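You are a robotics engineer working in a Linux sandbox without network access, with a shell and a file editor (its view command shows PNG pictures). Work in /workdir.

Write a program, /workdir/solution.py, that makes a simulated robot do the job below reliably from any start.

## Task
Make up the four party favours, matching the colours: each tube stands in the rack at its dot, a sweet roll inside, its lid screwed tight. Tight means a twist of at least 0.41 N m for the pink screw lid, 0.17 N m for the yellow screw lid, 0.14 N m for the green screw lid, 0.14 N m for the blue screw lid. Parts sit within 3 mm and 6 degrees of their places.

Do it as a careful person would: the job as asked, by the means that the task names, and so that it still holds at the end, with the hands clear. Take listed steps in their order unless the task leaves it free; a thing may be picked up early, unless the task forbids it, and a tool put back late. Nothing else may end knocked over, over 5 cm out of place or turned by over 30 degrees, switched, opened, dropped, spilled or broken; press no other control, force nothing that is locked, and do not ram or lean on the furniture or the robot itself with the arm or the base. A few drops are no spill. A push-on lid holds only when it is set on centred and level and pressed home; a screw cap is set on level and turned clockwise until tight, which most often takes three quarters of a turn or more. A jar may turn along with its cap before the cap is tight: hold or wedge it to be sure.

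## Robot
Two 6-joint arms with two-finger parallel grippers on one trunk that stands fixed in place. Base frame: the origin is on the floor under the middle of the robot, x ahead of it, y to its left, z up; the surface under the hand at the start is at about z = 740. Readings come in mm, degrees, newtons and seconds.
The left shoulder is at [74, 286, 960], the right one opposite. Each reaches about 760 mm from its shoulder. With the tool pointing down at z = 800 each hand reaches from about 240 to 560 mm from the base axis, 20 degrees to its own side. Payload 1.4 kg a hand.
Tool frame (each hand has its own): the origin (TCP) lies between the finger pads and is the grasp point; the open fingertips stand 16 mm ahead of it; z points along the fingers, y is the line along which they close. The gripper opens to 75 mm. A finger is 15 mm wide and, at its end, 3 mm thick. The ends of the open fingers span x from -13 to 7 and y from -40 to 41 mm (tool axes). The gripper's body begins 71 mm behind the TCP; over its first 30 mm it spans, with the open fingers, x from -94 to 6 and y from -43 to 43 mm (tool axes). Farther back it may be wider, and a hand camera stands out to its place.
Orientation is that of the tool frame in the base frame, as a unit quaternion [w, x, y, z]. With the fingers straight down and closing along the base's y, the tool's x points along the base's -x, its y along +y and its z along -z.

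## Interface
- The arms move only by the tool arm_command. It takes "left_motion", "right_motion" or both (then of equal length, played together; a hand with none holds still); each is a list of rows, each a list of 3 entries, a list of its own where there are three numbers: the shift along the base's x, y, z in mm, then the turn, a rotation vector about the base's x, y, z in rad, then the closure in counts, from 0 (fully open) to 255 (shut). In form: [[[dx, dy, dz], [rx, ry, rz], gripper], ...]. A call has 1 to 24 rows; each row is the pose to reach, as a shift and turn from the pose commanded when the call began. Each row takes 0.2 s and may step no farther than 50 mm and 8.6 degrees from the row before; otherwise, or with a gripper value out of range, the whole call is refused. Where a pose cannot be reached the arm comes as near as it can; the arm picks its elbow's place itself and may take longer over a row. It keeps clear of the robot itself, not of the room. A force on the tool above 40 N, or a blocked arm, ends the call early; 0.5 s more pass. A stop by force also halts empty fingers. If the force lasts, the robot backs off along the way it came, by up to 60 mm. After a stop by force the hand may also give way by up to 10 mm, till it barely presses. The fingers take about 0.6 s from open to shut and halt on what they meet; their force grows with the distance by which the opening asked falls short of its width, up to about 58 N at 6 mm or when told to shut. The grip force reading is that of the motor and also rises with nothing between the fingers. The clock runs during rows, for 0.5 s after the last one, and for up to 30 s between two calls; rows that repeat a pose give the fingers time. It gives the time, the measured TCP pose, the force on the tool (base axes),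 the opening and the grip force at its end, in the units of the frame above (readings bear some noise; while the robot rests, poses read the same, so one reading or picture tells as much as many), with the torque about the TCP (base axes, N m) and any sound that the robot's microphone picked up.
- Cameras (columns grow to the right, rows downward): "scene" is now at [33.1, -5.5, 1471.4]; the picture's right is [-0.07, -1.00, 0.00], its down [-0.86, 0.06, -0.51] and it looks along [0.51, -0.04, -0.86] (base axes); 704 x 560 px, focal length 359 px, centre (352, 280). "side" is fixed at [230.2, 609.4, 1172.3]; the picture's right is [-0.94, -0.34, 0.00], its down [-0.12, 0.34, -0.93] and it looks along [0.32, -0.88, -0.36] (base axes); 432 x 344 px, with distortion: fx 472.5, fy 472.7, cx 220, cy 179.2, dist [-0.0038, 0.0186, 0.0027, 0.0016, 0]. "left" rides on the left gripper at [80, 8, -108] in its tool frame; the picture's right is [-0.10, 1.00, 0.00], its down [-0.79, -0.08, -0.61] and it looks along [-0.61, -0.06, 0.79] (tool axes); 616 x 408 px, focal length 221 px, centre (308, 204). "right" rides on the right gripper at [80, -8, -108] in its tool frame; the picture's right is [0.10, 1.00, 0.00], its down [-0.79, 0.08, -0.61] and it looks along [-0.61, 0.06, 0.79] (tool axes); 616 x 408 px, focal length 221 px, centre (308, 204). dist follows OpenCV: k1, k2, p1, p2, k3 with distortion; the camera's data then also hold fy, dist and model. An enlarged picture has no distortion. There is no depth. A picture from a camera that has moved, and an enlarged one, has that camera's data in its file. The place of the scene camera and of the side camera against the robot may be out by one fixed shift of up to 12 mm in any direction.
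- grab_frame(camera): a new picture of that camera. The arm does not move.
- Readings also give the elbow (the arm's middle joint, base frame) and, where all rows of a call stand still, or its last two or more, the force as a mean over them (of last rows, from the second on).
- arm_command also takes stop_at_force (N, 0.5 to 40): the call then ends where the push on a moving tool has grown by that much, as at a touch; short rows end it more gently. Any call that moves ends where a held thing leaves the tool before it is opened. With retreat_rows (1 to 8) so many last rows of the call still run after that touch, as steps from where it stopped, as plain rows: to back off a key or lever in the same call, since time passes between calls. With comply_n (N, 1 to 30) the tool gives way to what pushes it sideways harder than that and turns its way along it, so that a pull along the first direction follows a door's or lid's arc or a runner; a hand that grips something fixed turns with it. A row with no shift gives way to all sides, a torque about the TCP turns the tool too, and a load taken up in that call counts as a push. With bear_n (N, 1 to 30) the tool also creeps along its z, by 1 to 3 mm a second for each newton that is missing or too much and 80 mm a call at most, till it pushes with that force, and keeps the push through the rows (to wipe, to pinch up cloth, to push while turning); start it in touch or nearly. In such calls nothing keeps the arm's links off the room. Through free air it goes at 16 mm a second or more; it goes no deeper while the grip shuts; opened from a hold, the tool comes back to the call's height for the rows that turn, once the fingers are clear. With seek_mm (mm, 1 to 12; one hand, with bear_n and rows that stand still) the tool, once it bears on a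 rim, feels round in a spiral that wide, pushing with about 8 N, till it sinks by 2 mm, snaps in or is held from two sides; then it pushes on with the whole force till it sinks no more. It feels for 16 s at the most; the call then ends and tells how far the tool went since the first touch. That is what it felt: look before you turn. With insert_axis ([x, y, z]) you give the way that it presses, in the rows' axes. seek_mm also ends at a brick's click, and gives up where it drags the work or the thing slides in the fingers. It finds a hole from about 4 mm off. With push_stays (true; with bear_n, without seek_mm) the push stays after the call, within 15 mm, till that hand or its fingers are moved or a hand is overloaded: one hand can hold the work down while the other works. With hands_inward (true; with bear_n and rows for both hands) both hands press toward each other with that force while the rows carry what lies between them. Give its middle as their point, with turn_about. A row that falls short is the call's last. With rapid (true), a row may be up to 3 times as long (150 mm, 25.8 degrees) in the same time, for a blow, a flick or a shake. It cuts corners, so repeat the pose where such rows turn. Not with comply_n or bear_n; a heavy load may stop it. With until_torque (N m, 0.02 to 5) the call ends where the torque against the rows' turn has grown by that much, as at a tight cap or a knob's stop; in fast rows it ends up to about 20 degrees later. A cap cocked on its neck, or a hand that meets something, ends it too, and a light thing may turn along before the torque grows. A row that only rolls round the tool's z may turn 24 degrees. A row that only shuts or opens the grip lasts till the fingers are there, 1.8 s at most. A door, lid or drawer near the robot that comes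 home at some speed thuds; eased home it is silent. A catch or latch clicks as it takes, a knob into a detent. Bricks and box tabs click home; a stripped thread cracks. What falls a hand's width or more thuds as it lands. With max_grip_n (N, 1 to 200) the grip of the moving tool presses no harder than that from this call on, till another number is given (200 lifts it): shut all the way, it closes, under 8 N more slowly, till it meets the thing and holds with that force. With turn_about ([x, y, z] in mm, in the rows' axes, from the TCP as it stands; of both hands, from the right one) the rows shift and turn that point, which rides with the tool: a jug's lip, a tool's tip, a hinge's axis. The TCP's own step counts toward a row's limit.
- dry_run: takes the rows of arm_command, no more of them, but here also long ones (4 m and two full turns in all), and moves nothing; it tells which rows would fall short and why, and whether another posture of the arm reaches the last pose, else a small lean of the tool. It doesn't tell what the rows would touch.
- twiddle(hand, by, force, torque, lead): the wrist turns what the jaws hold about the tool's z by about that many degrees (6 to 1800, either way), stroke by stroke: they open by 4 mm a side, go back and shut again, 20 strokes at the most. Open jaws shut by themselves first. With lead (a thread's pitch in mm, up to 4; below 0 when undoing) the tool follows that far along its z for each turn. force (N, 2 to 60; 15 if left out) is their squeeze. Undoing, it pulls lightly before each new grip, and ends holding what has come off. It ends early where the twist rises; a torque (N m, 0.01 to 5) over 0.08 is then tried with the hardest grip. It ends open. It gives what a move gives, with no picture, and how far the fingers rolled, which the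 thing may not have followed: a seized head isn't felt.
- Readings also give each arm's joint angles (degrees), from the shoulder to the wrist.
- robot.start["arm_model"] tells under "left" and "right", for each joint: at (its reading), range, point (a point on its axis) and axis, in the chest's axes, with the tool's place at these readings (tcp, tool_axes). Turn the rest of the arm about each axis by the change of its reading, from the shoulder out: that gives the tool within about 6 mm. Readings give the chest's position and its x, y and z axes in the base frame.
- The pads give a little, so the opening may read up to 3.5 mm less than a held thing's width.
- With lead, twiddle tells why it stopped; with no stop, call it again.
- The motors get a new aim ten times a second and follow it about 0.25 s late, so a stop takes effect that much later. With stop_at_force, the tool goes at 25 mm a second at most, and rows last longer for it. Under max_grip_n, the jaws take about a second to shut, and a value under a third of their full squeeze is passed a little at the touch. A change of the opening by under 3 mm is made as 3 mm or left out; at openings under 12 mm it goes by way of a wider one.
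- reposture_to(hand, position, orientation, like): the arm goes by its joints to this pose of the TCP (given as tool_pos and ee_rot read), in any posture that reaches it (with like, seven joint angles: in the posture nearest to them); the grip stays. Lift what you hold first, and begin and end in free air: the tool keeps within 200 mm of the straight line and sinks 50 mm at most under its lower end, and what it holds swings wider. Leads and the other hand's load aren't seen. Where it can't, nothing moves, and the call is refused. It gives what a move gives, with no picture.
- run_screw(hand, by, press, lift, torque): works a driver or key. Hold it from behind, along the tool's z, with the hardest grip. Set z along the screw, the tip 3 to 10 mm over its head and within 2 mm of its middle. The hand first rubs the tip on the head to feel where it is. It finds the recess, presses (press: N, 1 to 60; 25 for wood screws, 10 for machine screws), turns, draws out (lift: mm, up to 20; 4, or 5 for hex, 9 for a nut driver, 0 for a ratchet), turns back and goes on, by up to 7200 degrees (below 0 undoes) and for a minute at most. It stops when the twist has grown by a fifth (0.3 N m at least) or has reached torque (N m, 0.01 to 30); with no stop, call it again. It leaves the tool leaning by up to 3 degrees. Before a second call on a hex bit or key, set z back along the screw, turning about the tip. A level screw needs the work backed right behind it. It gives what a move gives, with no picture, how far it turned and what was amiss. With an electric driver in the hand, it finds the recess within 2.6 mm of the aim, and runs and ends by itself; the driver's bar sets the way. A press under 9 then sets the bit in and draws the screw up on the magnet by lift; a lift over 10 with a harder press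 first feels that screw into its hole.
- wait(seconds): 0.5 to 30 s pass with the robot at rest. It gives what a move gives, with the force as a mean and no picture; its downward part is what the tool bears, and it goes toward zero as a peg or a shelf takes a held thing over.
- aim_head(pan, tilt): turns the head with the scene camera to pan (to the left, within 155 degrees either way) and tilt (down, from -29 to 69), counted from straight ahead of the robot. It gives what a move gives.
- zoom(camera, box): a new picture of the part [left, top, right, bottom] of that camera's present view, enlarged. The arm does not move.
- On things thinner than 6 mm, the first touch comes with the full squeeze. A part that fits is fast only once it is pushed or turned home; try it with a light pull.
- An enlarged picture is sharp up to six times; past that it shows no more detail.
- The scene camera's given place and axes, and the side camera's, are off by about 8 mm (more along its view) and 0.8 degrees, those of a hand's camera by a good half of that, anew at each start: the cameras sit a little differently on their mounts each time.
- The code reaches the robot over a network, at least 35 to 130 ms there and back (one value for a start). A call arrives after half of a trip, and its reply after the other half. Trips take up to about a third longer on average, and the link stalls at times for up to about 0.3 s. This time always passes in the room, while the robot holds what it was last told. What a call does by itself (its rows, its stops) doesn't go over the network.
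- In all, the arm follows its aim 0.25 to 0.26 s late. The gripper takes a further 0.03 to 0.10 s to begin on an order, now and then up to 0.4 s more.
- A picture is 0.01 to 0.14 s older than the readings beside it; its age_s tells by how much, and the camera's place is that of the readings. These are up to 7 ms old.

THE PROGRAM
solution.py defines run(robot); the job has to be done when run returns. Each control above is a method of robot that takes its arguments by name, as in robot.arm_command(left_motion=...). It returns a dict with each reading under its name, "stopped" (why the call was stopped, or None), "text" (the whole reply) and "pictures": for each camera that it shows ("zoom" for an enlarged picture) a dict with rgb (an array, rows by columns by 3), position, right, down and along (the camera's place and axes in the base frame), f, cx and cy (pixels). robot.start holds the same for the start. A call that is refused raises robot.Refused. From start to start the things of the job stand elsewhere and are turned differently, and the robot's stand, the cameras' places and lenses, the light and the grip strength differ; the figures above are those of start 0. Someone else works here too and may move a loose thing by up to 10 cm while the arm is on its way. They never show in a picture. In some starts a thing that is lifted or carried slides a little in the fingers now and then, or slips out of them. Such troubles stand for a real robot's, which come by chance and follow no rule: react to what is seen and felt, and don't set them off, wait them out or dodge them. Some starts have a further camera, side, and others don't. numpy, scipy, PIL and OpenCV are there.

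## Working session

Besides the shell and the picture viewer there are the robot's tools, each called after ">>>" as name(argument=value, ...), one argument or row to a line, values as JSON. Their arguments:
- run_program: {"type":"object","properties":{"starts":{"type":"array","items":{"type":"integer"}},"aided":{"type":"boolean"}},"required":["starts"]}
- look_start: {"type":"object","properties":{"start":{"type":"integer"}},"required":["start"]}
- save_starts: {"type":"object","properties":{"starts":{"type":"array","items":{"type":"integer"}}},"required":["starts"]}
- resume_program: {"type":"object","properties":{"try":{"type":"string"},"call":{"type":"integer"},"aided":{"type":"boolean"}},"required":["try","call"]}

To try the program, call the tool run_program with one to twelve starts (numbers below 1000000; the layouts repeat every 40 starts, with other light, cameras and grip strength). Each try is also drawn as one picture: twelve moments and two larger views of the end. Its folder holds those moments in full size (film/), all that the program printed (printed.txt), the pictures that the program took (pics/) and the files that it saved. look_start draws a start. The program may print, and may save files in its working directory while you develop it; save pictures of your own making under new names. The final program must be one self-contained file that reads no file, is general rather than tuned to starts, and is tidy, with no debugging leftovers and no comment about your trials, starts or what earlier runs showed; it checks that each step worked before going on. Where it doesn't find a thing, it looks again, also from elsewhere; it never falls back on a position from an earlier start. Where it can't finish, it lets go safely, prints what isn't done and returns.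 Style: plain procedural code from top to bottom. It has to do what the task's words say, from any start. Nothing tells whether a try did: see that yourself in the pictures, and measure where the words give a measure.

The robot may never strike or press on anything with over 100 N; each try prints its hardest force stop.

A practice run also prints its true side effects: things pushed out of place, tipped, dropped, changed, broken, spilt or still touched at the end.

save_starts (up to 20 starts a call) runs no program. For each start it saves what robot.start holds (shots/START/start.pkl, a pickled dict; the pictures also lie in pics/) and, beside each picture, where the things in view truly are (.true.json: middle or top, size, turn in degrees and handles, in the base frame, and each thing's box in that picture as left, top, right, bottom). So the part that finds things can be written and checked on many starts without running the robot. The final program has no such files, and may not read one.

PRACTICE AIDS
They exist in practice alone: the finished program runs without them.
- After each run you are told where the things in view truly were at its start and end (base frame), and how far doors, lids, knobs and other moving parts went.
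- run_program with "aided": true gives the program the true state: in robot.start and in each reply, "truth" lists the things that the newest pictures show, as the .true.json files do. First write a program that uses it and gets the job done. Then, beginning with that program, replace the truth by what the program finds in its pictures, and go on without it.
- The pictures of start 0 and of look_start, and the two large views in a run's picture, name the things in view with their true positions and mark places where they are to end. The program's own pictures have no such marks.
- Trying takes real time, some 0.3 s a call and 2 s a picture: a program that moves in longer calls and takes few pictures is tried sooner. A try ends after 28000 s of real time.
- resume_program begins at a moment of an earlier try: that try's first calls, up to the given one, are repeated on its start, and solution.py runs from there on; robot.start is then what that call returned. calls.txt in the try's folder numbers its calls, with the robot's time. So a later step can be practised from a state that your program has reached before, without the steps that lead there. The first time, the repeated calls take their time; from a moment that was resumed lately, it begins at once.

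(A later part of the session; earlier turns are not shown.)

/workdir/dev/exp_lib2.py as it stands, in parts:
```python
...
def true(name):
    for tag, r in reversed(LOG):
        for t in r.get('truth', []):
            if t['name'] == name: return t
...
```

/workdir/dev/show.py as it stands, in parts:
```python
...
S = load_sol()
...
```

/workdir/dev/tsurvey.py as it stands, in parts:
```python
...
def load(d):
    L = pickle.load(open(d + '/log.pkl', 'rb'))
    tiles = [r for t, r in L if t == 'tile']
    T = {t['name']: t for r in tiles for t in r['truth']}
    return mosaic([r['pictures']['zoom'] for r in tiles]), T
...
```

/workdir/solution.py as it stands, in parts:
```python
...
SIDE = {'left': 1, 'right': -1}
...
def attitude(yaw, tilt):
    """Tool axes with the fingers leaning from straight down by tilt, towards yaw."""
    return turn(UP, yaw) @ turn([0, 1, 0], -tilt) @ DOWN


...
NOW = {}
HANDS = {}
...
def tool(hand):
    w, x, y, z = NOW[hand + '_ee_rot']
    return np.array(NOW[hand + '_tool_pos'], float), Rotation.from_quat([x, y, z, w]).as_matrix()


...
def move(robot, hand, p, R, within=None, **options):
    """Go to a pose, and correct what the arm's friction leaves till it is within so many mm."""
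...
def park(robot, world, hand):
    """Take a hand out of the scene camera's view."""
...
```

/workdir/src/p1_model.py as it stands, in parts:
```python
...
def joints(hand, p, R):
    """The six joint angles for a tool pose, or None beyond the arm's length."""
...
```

View /workdir/start0/pics/000_scene.png

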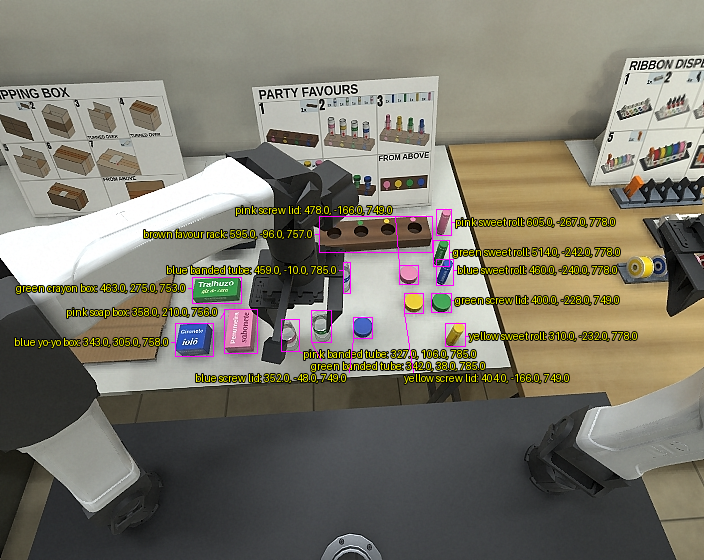

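```bash
cd /workdir && ls runs | tail -30 && cat dev/ed.py dev/lg.py dev/show.py dev/tsim.py dev/tsurvey.py dev/refit.py dev/t3.py; python3 - <<'E'
import json
d=json.load(open('shots/0/pics/000_scene.true.json')) if __import__('os').path.exists('shots/0/pics/000_scene.true.json') else None
print(json.dumps(d)[:3000])
E
```

```text
002_start1
004_start0
005_start0
006_start0
007_start0
008_start0
009_start0
010_start0
011_start0
012_start10
012_start13
012_start18
012_start2
012_start24
012_start27
012_start35
012_start6
013_start0
014_start0
015_start0
015_start2
015_start6
016_start3
def sub(p, a, b, n=1):
    p = '/workdir/src/' + p
    s = open(p).read(); assert s.count(a) >= 1, a; open(p, 'w').write(s.replace(a, b) if n == 0 else s.replace(a, b, n))
def block(p, start, end, new):
    p = '/workdir/src/' + p
    s = open(p).read(); a = s.index(start); b = s.index(end, a + 1) if end else len(s)
    open(p, 'w').write(s[:a] + new + s[b:])
# lg.py run from to  : compact log between calls
import sys,glob,re
run=glob.glob('/workdir/runs/'+sys.argv[1]+'*')[0]; a,b=int(sys.argv[2]),int(sys.argv[3]); skip=sys.argv[4] if len(sys.argv)>4 else None
n=0; prev=None
for l in open(run+'/log.txt'):
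    m=re.search(r'#(\d+)',l)
    if m: n=int(m.group(1))
    if a<=n<=b and not (skip and re.search(skip,l)):
        l=re.sub(r'\s+',' ',l.strip()).replace('[ ','[').replace(' ]',']').replace("'",'')
        print(l[:230])
# show.py run cols scale call...   -> dev/m.png with fitted edges
import sys, glob, pickle, re, cv2, numpy as np
sys.path.insert(0, '/workdir')
import importlib.util
def load_sol():
    src = ''.join(open(f).read() for f in sorted(glob.glob('/workdir/src/p[1-9]_*.py')))
    import types
    m = types.ModuleType('sol'); exec(compile(src, 'sol', 'exec'), m.__dict__); return m
S = load_sol()
def zoom_files(run):
    files = sorted(glob.glob(run + '/pics/*_zoom.png'), key=lambda f: int(f.split('/')[-1].split('_')[0]))
    calls = [int(l.split()[0].strip(':.')) for l in open(run + '/calls.txt') if re.search(r'\bzoom\b', l)]
    return dict(zip(calls, files))
def picture(run, call):
    return cv2.imread(zoom_files(run)[call])[:, :, ::-1].copy()
if __name__ == '__main__':
    run = glob.glob('/workdir/runs/' + sys.argv[1] + '*')[0]
    cols, sc = int(sys.argv[2]), float(sys.argv[3])
    log = pickle.load(open(run + '/fits.pkl', 'rb'))[0]
    ims = []
    for c in sys.argv[4:]:
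        plain = c.endswith('p'); c = int(c.rstrip('p'))
        im = picture(run, c)[:, :, ::-1].copy()
        k = sc * 616 / im.shape[1]
        im = cv2.resize(im, None, fx=k, fy=k, interpolation=cv2.INTER_AREA)
        last = {}
        for call, cam, exp, seen, q, truth in log:
            if call == c and not plain: last[seen['kind']] = (cam, seen, q)
        for cam, seen, q in last.values():
            for u in S.project(cam, S.thing_edges(cam['position'], seen, True)[0]):
                cv2.circle(im, tuple(int(v) for v in np.clip((u + .5) * k, -9999, 9999)), 1, (0, 0, 255), -1)
        cv2.putText(im, str(c), (5, 18), 0, 0.6, (0, 255, 255), 2)
        canvas = np.zeros((int(sc * 410), int(sc * 617), 3), np.uint8); h = min(canvas.shape[0], im.shape[0]); canvas[:h, :im.shape[1]] = im[:h]
        ims.append(canvas)
    while len(ims) % cols: ims.append(ims[0] * 0)
    cv2.imwrite('/workdir/dev/m.png', np.vstack([np.hstack(ims[i:i + cols]) for i in range(0, len(ims), cols)]))
exec(open('/workdir/dev/tplan.py').read())
for f in ('p5_motion','p6_job'): exec(open(f'/workdir/src/{f}.py').read())
def tilt_of(R): return round(angle_between(R[:, 2], -UP))
for n in [int(a) for a in sys.argv[1:]] or range(40):
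    try: w = world_of(n)
    except KeyError as e: print(n, 'missing', e); continue
    tight = set(); out = []; t0 = time.time()
    for _ in range(40):
        plan = choose_step(w, tight, dict.fromkeys(COLOURS, 0))
        if not plan: break
        c = plan['colour']; P = w['parts'][c]
        if 'screw' in plan:
            m = plan_meeting(w, plan['hand'], plan['screw']); tight.add(c)
            out.append('S%s[%s]' % (plan['hand'][0], m and '%d,%d' % (m['foot'][2], m['yaws'][0] - m['yaws'][1])))
        else:
            t = plan['thing']; out.append('%s.%s%s%s%d/%d' % (c[0], t['kind'][0], '' if plan['target'] else '>', plan['hand'][0].upper(), tilt_of(plan['end']), min(plan['room'], 99)))
            if plan['target'] is None: P[t['kind']] = {**t, 'foot': plan['foot']}
            elif t['kind'] == 'roll': del P['roll']; P['filled'] = {**P.pop('tube'), 'kind': 'filled'}
            elif t['kind'] == 'lid': del P['lid']; P['capped'] = {**P.pop('filled'), 'kind': 'capped'}
            else: P['racked'] = {**P.pop('capped'), 'foot': plan['foot']}
        w['things'] = [w['rack']] + [t for p in w['parts'].values() for t in p.values()]
    print(n, 'OK' if all('racked' in p for p in w['parts'].values()) else 'STUCK', '%.0fs' % (time.time() - t0), *out)
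import sys, pickle, glob, time
for f in ('p1_model','p2_vision','p3_map'): exec(open(f'/workdir/src/{f}.py').read())
np.set_printoptions(precision=1, suppress=True, linewidth=200)
def mosaic(tiles):
    a, b = tiles
    shift = a['cx'] - b['cx']; h, w = a['rgb'].shape[:2]
    rgb = cv2.warpAffine(b['rgb'], np.array([[1, 0, shift], [0, 1, 0.0]]), (int(w + shift), h))
    rgb[:, :w] = a['rgb']
    return develop({**{k: np.array(v, float) for k, v in a.items() if k != 'rgb'}, 'rgb': rgb})
def load(d):
    L = pickle.load(open(d + '/log.pkl', 'rb'))
    tiles = [r for t, r in L if t == 'tile']
    T = {t['name']: t for r in tiles for t in r['truth']}
    return mosaic([r['pictures']['zoom'] for r in tiles]), T
if __name__ == '__main__':
  for d in sorted(glob.glob('/workdir/runs/012_start*')):
    cam, T = load(d); t0 = time.time()
    rack = find_rack(cam, None); t = T['brown favour rack']
    print(d[-7:], 'rack', rack['foot'][:2] - t['centre'][:2], round(heading(rack['frame'][:, 0]) - t['yaw'], 1), rack['dots'], round(time.time() - t0, 1))
    for colour in COLOURS:
        F = find_parts(cam, colour, ('lid', 'roll', 'tube'))
        print('   ', colour, *[(k, F[k]['foot'][:2] - T[f'{colour} {n}']['centre'][:2], F[k]['score']) if k in F else k + ' MISSING' for k, n in (('lid', 'screw lid'), ('roll', 'sweet roll'), ('tube', 'banded tube'))])
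    print('   ', round(time.time() - t0, 1))
# refit logged hand-camera fits with the present code
import sys; sys.path.insert(0,'/workdir/dev')
from show import *
np.set_printoptions(precision=1,suppress=True,linewidth=200)
def frames(run):
    log=pickle.load(open(run+'/fits.pkl','rb'))[0]; out={}
    for call,cam,exp,seen,q,truth in log:
        e=out.setdefault(call,{'cam':cam,'things':{}, 'truth':truth})
        e['things'].setdefault(seen['kind'],[exp,seen,q]); e['things'][seen['kind']][1:]=[seen,q]
    return out
def camera(run,call,cam): return S.develop({**cam,'rgb':picture(run,call)})
from refit import *
run='/workdir/runs/015_start2'; F=frames(run); rng=np.random.default_rng(0)
n=0
for call,e in F.items():
    if 'rack' in e['things'] and call<300:
        cam=camera(run,call,e['cam']); load,ql=S.fit(cam,e['things']['capped'][1])
        cam2=S.hide(cam,S.body_points(load)); res=[]
        for k in range(3):
            exp={**e['things']['rack'][1]}; exp['foot']=exp['foot']+rng.normal(0,2.5,3)
            s,m=S.spot(cam2,exp,8); s,q=S.fit(cam2,s,1.0)
            mouth=S.socket(s,load['colour'])[0]; res.append('%s m%.2f q%.2f'%(load['foot']-mouth,m,q))
        print(call,'load %.2f'%ql,load['foot']-e['things']['capped'][1]['foot'],*res)
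{"time_s": 0.0, "things": [{"name": "brown favour rack", "centre": [595.0, -96.0, 757.0], "size": [270.0, 72.0, 34.0], "yaw": 91.0, "tilt": 0, "foot_top_z": [740.0, 774.0], "box": [319, 216, 432, 252]}, {"name": "pink banded tube", "centre": [327.0, 106.0, 785.0], "size": [34.0, 34.0, 90.0], "yaw": 101.0, "tilt": 0, "foot_top_z": [740.0, 830.0], "box": [281, 319, 299, 351]}, {"name": "pink sweet roll", "centre": [605.0, -267.0, 778.0], "size": [21.0, 21.0, 76.0], "yaw": 60.0, "tilt": 0, "foot_top_z": [740.0, 816.0], "box": [436, 209, 451, 235]}, {"name": "yellow banded tube", "centre": [477.0, 143.0, 785.0], "size": [34.0, 34.0, 90.0], "yaw": 129.0, "tilt": 0, "foot_top_z": [740.0, 830.0]}, {"name": "yellow sweet roll", "centre": [310.0, -232.0, 778.0], "size": [21.0, 21.0, 76.0], "yaw": 10.0, "tilt": 0, "foot_top_z": [740.0, 816.0], "box": [445, 323, 465, 346]}, {"name": "green banded tube", "centre": [342.0, 38.0, 785.0], "size": [34.0, 34.0, 90.0], "yaw": 70.0, "tilt": 0, "foot_top_z": [740.0, 830.0], "box": [311, 310, 331, 342]}, {"name": "green sweet roll", "centre": [514.0, -242.0, 778.0], "size": [21.0, 21.0, 76.0], "yaw": 5.0, "tilt": 0, "foot_top_z": [740.0, 816.0], "box": [433, 240, 449, 266]}, {"name": "blue banded tube", "centre": [459.0, -10.0, 785.0], "size": [34.0, 34.0, 90.0], "yaw": 56.0, "tilt": 0, "foot_top_z": [740.0, 830.0], "box": [343, 262, 350, 293]}, {"name": "blue sweet roll", "centre": [460.0, -240.0, 778.0], "size": [21.0, 21.0, 76.0], "yaw": 9.0, "tilt": 0, "foot_top_z": [740.0, 816.0], "box": [436, 259, 453, 285]}, {"name": "pink screw lid", "centre": [478.0, -166.0, 749.0], "size": [41.0, 41.0, 18.0], "yaw": -42.0, "tilt": 0, "foot_top_z": [740.0, 758.0], "box": [399, 265, 418, 284]}, {"name": "yellow screw lid", "centre": [404.0, -166.0, 749.0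], "size": [41.0, 41.0, 18.0], "yaw": -87.0, "tilt": 0, "foot_top_z": [740.0, 758.0], "box": [404, 293, 423, 313]}, {"name": "green screw lid", "centre": [400.0, -228.0, 749.0], "size": [41.0, 41.0, 18.0], "yaw": 175.0, "tilt": 0, "foot_top_z": [740.0, 758.0], "box": [431, 293, 451, 312]}, {"name": "blue screw lid", "centre": [352.0, -48.0, 749.0], "size": [41.0, 41.0, 18.0], "yaw": -69.0, "tilt": 0, "foot_top_z": [740.0, 758.0], "box": [353, 317, 372, 338]}, {"name": "pink soap box", "centre": [358.0, 210.0, 756.0], "size": [52.0, 86.0, 32.0], "yaw": -90.0, "tilt": 0, "foot_top_z": [740.0, 772.0], "box": [224, 309, 257, 353]}, {"name": "blue yo-yo box", "centre": [343.0, 305.0, 758.0], "size": [56.0, 56.0, 36.0], "yaw": -90.0, "tilt": 0, "foot_top_z": [740.0, 776.0], "box": [175, 323, 213, 356]}, {"name": "green crayon box", "centre": [463.0, 275.0, 753.0], "size": [98.0, 48.0, 26.0], "yaw": -90.0, "tilt": 0, "foot_top_z": [740.0, 766.0], "box": [192, 277, 241, 303]}]}
```

```bash
cd /workdir && cat dev/probe.py; ls runs/016_start3; head -c 7000 runs/016_start3/printed.txt
```

```text
def run(robot):
    import pickle
    NOW.update(robot.start)
    rng = np.random.default_rng(1); out = []
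    for hand in SIDE:
        HANDS[hand] = {'closure': 0, 'load': None, 'mount': np.zeros(6), 'shift': np.zeros(3)}
    for hand in sorted(SIDE, key=lambda hand: abs(tool(hand)[0][1])): park(robot, None, hand)
    while len(out) < 900:
        hand = rng.choice(list(SIDE))
        p = np.array([rng.uniform(190, 420), rng.uniform(-400, 300), rng.choice([rng.uniform(755, 850), rng.uniform(755, 1020)])])
        yaw = heading(p - shoulder(hand)) + rng.uniform(-115, 115); tilt = rng.choice([0, 20, 40, 50, 65, 86, -30, -50])
        R = attitude(yaw, tilt)
        if not reachable(hand, p, R, 5): continue
        p0, R0 = tool(hand)
        r = robot.dry_run(**{hand + '_motion': [[(p - p0).tolist(), Rotation.from_matrix(R @ R0.T).as_rotvec().tolist(), 100]]})
        out.append((hand, p, R, yaw, tilt, r['text']))
    pickle.dump(out, open('probe.pkl', 'wb'))
calls.txt
film
film.png
pics
printed.txt
probe.pkl
solution.py
```

```bash
cd /workdir && cat > dev/probe.py <<'E'
def run(robot):
    import pickle
    NOW.update(robot.start)
    rng = np.random.default_rng(1); out = []
    for hand in SIDE:
        HANDS[hand] = {'closure': 0, 'load': None, 'mount': np.zeros(6), 'shift': np.zeros(3)}
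    for hand in sorted(SIDE, key=lambda hand: abs(tool(hand)[0][1])): park(robot, None, hand)
    hand = 'right'
    def go(tag, rows):
        p0, R0 = tool(hand); q0 = NOW[hand + '_joint angles']
        NOW.update(robot.arm_command(right_motion=[[list(map(float, r[:3])), list(map(float, r[3:])), 0] for r in rows]))
        out.append((tag, np.array(rows[-1]), p0, R0, q0, *tool(hand), NOW[hand + '_joint angles']))
    for k, (p, R) in enumerate([(np.array([380., -120, 900]), attitude(30, 0)), (np.array([600., -60, 930]), attitude(25, 55))]):
        move(robot, hand, p, R)
        for i in range(40):
            d = rng.normal(0, 1.8, 3) + 0.3 * (p - tool(hand)[0])
            go('plain%d' % k, [np.r_[d, 0, 0, 0]] * 2)
        for i in range(24):
            d = rng.normal(0, 1.8, 3) + 0.3 * (p - tool(hand)[0])
            e = np.array([3., 5, 5, 0, 0, 0])
            go('back%d' % k, [np.r_[d, 0, 0, 0] + e * s for s in (1, 1, 1, 0.66, 0.33, 0, 0)])
        for i in range(24):
            d = rng.normal(0, 1.8, 3) + 0.3 * (p - tool(hand)[0])
            e = np.array([2., 4, 4, 0, 0, 0])
            go('dith%d' % k, [np.r_[d, 0, 0, 0] + e * s for s in (1, 1, -.85, -.85, .7, .7, -.55, -.55, .4, .4, -.27, -.27, .14, .14, 0, 0)])
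    pickle.dump(out, open('probe.pkl', 'wb'))
E
cat src/p[1-9]_*.py dev/probe.py > solution.py && python3 -m py_compile solution.py
```

```text
(no output)
```

>>> run_program(
  starts=[3,5],
)

```text
start 3: the program ran to its end; ended at 371 s after 180 calls; force stops 0; side effects: none; picture: runs/017_start3/film.png
truly, at the start (base frame, mm): brown favour rack middle [596.0, -64.0, 757.0], turned -99.0 degrees; pink banded tube middle [326.0, 77.0, 785.0], turned 119.0 degrees; pink sweet roll middle [540.0, -235.0, 778.0], turned 94.0 degrees; yellow banded tube middle [440.0, 141.0, 785.0], turned -55.0 degrees; yellow sweet roll middle [397.0, -173.0, 778.0], turned 159.0 degrees; green banded tube middle [307.0, 178.0, 785.0], turned 50.0 degrees; green sweet roll middle [504.0, -194.0, 778.0], turned -20.0 degrees; blue banded tube middle [405.0, 82.0, 785.0], turned -82.0 degrees; blue sweet roll middle [372.0, -220.0, 778.0], turned -177.0 degrees; pink screw lid middle [487.0, -126.0, 749.0], turned -1.0 degrees; yellow screw lid middle [483.0, 36.0, 749.0], turned -36.0 degrees; green screw lid middle [342.0, -102.0, 749.0], turned 173.0 degrees; blue screw lid middle [472.0, -39.0, 749.0], turned 174.0 degrees; pink soap box middle [358.0, 260.0, 756.0], turned -90.0 degrees; yellow ribbon spool middle [450.0, -642.0, 771.0], turned 176.0 degrees; blue yo-yo box middle [343.0, 355.0, 758.0], turned -90.0 degrees
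truly, at the end (base frame, mm): brown favour rack middle [596.0, -64.0, 757.0], turned -99.0 degrees; pink banded tube middle [326.0, 77.0, 785.0], turned 119.0 degrees; pink sweet roll middle [540.0, -235.0, 778.0], turned 94.0 degrees; yellow banded tube middle [440.0, 141.0, 785.0], turned -55.0 degrees; yellow sweet roll middle [397.0, -173.0, 778.0], turned 159.0 degrees; green banded tube middle [307.0, 178.0, 785.0], turned 50.0 degrees; green sweet roll middle [504.0, -194.0, 778.0], turned -20.0 degrees; blue banded tube middle [405.0, 82.0, 785.0], turned -82.0 degrees; blue sweet roll middle [372.0, -220.0, 778.0], turned -177.0 degrees; pink screw lid middle [487.0, -126.0, 749.0], turned -1.0 degrees; yellow screw lid middle [483.0, 36.0, 749.0], turned -36.0 degrees; green screw lid middle [342.0, -102.0, 749.0], turned 173.0 degrees; blue screw lid middle [472.0, -39.0, 749.0], turned 174.0 degrees; leaflet middle [793.0, -16.0, 873.0], turned -91.0 degrees; blue yo-yo box middle [343.0, 355.0, 758.0], turned -90.0 degrees; brown shipping box right bottom flap middle [351.0, 505.0, 744.0], turned to -0.0 degrees (shut 90.0, open 0.0)
truly, parts that move: brown shipping box right bottom flap turns from 90 (shut) to 0 (open) degrees: -0 at the start, -0 to -0 on the way, -0 at the end; brown shipping box back bottom flap turns from 90 (shut) to 0 (open) degrees: 0 at the start, 0 to 0 on the way, 0 at the end

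start 5: the program ran to its end; ended at 373 s after 180 calls; force stops 0; side effects: none; picture: runs/017_start5/film.png
truly, at the start (base frame, mm): brown favour rack middle [565.0, -96.0, 757.0], turned -75.0 degrees; pink banded tube middle [344.0, 70.0, 785.0], turned -104.0 degrees; pink sweet roll middle [463.0, -261.0, 778.0], turned 0.0 degrees; yellow banded tube middle [373.0, 158.0, 785.0], turned -39.0 degrees; yellow sweet roll middle [345.0, -173.0, 778.0], turned 21.0 degrees; green banded tube middle [300.0, 136.0, 785.0], turned -146.0 degrees; green sweet roll middle [428.0, -176.0, 778.0], turned 147.0 degrees; blue banded tube middle [498.0, 100.0, 785.0], turned 44.0 degrees; blue sweet roll middle [295.0, -167.0, 778.0], turned 125.0 degrees; pink screw lid middle [444.0, -123.0, 749.0], turned -96.0 degrees; yellow screw lid middle [456.0, -49.0, 749.0], turned 97.0 degrees; green screw lid middle [448.0, 32.0, 749.0], turned -104.0 degrees; blue screw lid middle [315.0, -44.0, 749.0], turned 86.0 degrees; blue yo-yo box middle [343.0, 355.0, 758.0], turned -90.0 degrees; brown shipping box right bottom flap middle [351.0, 505.0, 744.0], turned to -0.0 degrees (shut 90.0, open 0.0); brown shipping box back bottom flap middle [347.0, 535.0, 751.0], turned to 0.0 degrees (shut 90.0, open 0.0)
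truly, at the end (base frame, mm): brown favour rack middle [565.0, -96.0, 757.0], turned -75.0 degrees; pink banded tube middle [344.0, 70.0, 785.0], turned -104.0 degrees; pink sweet roll middle [463.0, -261.0, 778.0], turned 0.0 degrees; yellow banded tube middle [373.0, 158.0, 785.0], turned -39.0 degrees; yellow sweet roll middle [345.0, -173.0, 778.0], turned 21.0 degrees; green banded tube middle [300.0, 136.0, 785.0], turned -146.0 degrees; green sweet roll middle [428.0, -176.0, 778.0], turned 147.0 degrees; blue banded tube middle [498.0, 100.0, 785.0], turned 44.0 degrees; blue sweet roll middle [295.0, -167.0, 778.0], turned 125.0 degrees; pink screw lid middle [444.0, -123.0, 749.0], turned -96.0 degrees; yellow screw lid middle [456.0, -49.0, 749.0], turned 97.0 degrees; green screw lid middle [448.0, 32.0, 749.0], turned -104.0 degrees; blue screw lid middle [315.0, -44.0, 749.0], turned 86.0 degrees; leaflet middle [799.0, -61.0, 873.0], turned -90.0 degrees; blue yo-yo box middle [343.0, 355.0, 758.0], turned -90.0 degrees; brown shipping box right bottom flap middle [351.0, 505.0, 744.0], turned to -0.0 degrees (shut 90.0, open 0.0)
truly, parts that move: brown shipping box right bottom flap turns from 90 (shut) to 0 (open) degrees: -0 at the start, -0 to -0 on the way, -0 at the end; brown shipping box back bottom flap turns from 90 (shut) to 0 (open) degrees: 0 at the start, 0 to 0 on the way, 0 at the end
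```

```bash
cd /workdir && cat > dev/t4.py <<'E'
import sys; sys.path.insert(0,'/workdir/dev')
from show import *
np.set_printoptions(precision=2,suppress=True,linewidth=200)
for run in ('017_start3','017_start5'):
    out=pickle.load(open(f'/workdir/runs/{run}/probe.pkl','rb'))
    for tag in dict.fromkeys(o[0] for o in out):
        E=np.array([o[5]-o[2]-o[1][:3] for o in out if o[0]==tag])
        print(run,tag,'first',E[0],'rms',np.sqrt((E[2:]**2).mean(0)),'max',np.abs(E[2:]).max(0))
out=pickle.load(open(f'/workdir/runs/017_start3/probe.pkl','rb'))
for tag in ('plain1','back1'):
  for o in [o for o in out if o[0]==tag][:14]:
    dq=S.joints('right',o[2]+o[1][:3],o[3])-S.joints('right',o[2],o[3]); dm=S.joints('right',o[5],o[6])-S.joints('right',o[2],o[3])
    print(o[1][:3],o[5]-o[2],dq,dm)
E
python3 dev/t4.py
```

```text
017_start3 plain0 first [0.57 0.51 0.1 ] rms [0.63 0.49 0.83] max [1.36 1.06 1.75]
017_start3 back0 first [-1.02 -0.15  0.45] rms [0.53 0.6  0.52] max [1.32 1.55 1.15]
017_start3 dith0 first [ 1.22 -1.13  1.84] rms [0.74 0.58 0.62] max [1.92 1.16 1.52]
017_start3 plain1 first [ 0.53 -0.26 -0.19] rms [0.74 0.46 1.29] max [1.5  1.1  3.36]
017_start3 back1 first [-1.22  0.27 -2.38] rms [0.42 0.46 0.71] max [1.13 1.16 1.48]
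017_start3 dith1 first [-0.44  0.74  2.3 ] rms [0.36 0.67 0.99] max [1.03 1.4  2.08]
017_start5 plain0 first [-0.28  0.41 -0.06] rms [0.64 0.43 0.79] max [1.59 1.01 1.9 ]
017_start5 back0 first [-0.69 -0.14  1.64] rms [0.55 0.38 0.55] max [1.14 0.69 1.17]
017_start5 dith0 first [-0.03  0.12  0.95] rms [0.49 0.69 0.9 ] max [0.96 1.43 1.59]
017_start5 plain1 first [ 0.43 -0.1  -1.02] rms [0.55 0.56 1.62] max [1.35 1.58 3.82]
017_start5 back1 first [-0.72  0.21 -2.66] rms [0.61 0.4  0.53] max [1.43 0.72 1.34]
017_start5 dith1 first [ 0.93 -0.19  2.48] rms [0.52 0.47 0.99] max [1.16 0.85 2.2 ]
[ 0.67 -2.54 -0.01] [ 1.2 -2.8 -0.2] [-0.31 -0.09  0.15 -0.06 -0.25 -0.18] [-0.4  -0.01  0.08 -0.1  -0.37 -0.08]
[ 0.14  2.37 -1.65] [ 0.9  1.9 -0.6] [ 0.25  0.34 -0.18 -0.17  0.21  0.15] [ 0.16  0.32 -0.29 -0.17  0.09 -0.04]
[-1.16  0.78 -4.24] [-0.6  0.8 -3.9] [ 0.14  0.11  0.83 -0.94  0.11  0.08] [ 0.1   0.25  0.43 -0.57  0.01 -0.03]
[ 5.73 -1.32  0.04] [ 5.8 -1.3 -0.4] [-0.41  1.06 -1.76  0.71 -0.34 -0.24] [-0.42  0.98 -1.36  0.14 -0.3  -0.01]
[-0.04  0.26 -1.73] [-1.3  0.  -2.4] [ 0.03  0.13  0.2  -0.33  0.02  0.02] [ 0.08  0.    0.4  -0.17  0.07 -0.09]
[-0.07  1.87  1.38] [0.4 2.1 1.4] [ 0.21  0.06 -0.43  0.36  0.17  0.12] [ 0.17  0.05 -0.23 -0.08  0.02  0.01]
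[-1.83  0.57  0.13] [-1.2  0.5 -0.5] [ 0.15 -0.33  0.52 -0.19  0.12  0.09] [ 0.1  -0.05  0.02  0.28  0.05  0.1 ]
[-0.17 -0.09  0.71] [-0.1  0.   0. ] [-0.   -0.09 -0.02  0.11 -0.   -0.  ] [ 0.   -0.02  0.03 -0.01  0.    0.  ]
[-3.44 -0.86  0.34] [-4.6 -1.  -0.5] [ 0.07 -0.8   1.25 -0.45  0.06  0.04] [ 0.1  -0.91  1.52 -0.45  0.02 -0.01]
[2.25 0.11 3.48] [3.5 0.3 6.3] [-0.1   0.24 -1.22  0.98 -0.08 -0.06] [-0.1   0.08 -1.27  0.67  0.03 -0.04]
[-0.36  0.23 -1.23] [-1.2  0.4 -2.8] [ 0.04  0.03  0.25 -0.27  0.03  0.02] [ 0.07  0.15  0.16  0.05 -0.04 -0.01]
[0.96 2.85 0.46] [1.7 3.4 1.2] [ 0.26  0.43 -0.82  0.39  0.21  0.15] [ 0.26  0.45 -0.83  0.11  0.14  0.16]
[-1.82 -1.66 -0.21] [-3.  -2.3 -2.5] [-0.09 -0.51  0.9  -0.38 -0.08 -0.05] [-0.09 -0.46  1.05 -0.17 -0.01 -0.03]
[-1.11 -0.44  0.89] [ 0.  -0.3  2.5] [ 0.01 -0.32  0.33 -0.    0.    0.  ] [-0.02 -0.34  0.18 -0.14  0.   -0.07]
[-2.08 -1.17 -0.92] [-3.3 -0.9 -3.3] [-0.03 -0.48  1.   -0.53 -0.02 -0.02] [ 0.09 -0.35  1.07 -0.31  0.18  0.17]
[ 2.59  0.47 -1.11] [ 3.   0.  -1.5] [-0.07  0.64 -0.8   0.16 -0.06 -0.04] [-0.14  0.78 -1.03  0.39 -0.07  0.05]
[0.87 0.82 0.49] [0.7 1.6 1.7] [ 0.05  0.22 -0.49  0.26  0.04  0.03] [ 0.14  0.12 -0.5   0.24  0.07 -0.05]
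[-1.03 -1.4  -2.87] [-1.1 -1.2 -4. ] [-0.1  -0.16  0.95 -0.78 -0.08 -0.06] [-0.08 -0.01  0.86 -0.69 -0.08 -0.02]
[ 0.1  -0.27 -0.18] [-0.5 -0.5  0.5] [-0.03  0.01  0.03 -0.04 -0.03 -0.02] [-0.03 -0.18  0.18  0.   -0.02 -0.02]
[ 1.25 -3.01  0.24] [ 1.3 -3.6 -0.2] [-0.39 -0.03 -0.01  0.04 -0.31 -0.23] [-0.45 -0.05  0.14 -0.09 -0.31 -0.16]
[-1.34  4.12 -1.59] [-1.7  4.6 -1.5] [ 0.51  0.2   0.05 -0.25  0.42  0.3 ] [ 0.57  0.17  0.07 -0.23  0.41  0.23]
[1.04 0.86 2.42] [1.2 0.7 1.9] [ 0.04  0.14 -0.8   0.66  0.03  0.02] [ 0.02  0.19 -0.76  0.57  0.01  0.01]
[ 1.8  -2.85 -2.93] [ 2.2 -3.4 -2.8] [-0.4   0.3   0.2  -0.49 -0.32 -0.23] [-0.46  0.32  0.14 -0.46 -0.33 -0.17]
[ 0.39 -2.18  1.42] [ 0.4 -1.6  2.9] [-0.26 -0.21  0.01  0.2  -0.21 -0.15] [-0.19 -0.32 -0.05  0.22 -0.14 -0.14]
[-3.23  2.34  2.7 ] [-3.3  2.3  1.4] [ 0.41 -0.62  0.4   0.22  0.33  0.24] [ 0.39 -0.51  0.43  0.18  0.25  0.14]
[-1.42  1.39  0.94] [-1.7  1.5  1.6] [ 0.22 -0.22  0.15  0.07  0.18  0.13] [ 0.26 -0.29  0.08  0.25  0.27  0.27]
[ 0.14 -0.59 -0.12] [ 0.4 -0.4 -0.3] [-0.07 -0.02  0.06 -0.04 -0.06 -0.04] [-0.06  0.06 -0.04 -0.03 -0.05 -0.04]
[ 1.38 -0.01 -0.3 ] [ 1.5 -0.3 -0.8] [-0.07  0.3  -0.43  0.13 -0.05 -0.04] [-0.1   0.33 -0.36  0.03 -0.09 -0.06]
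```

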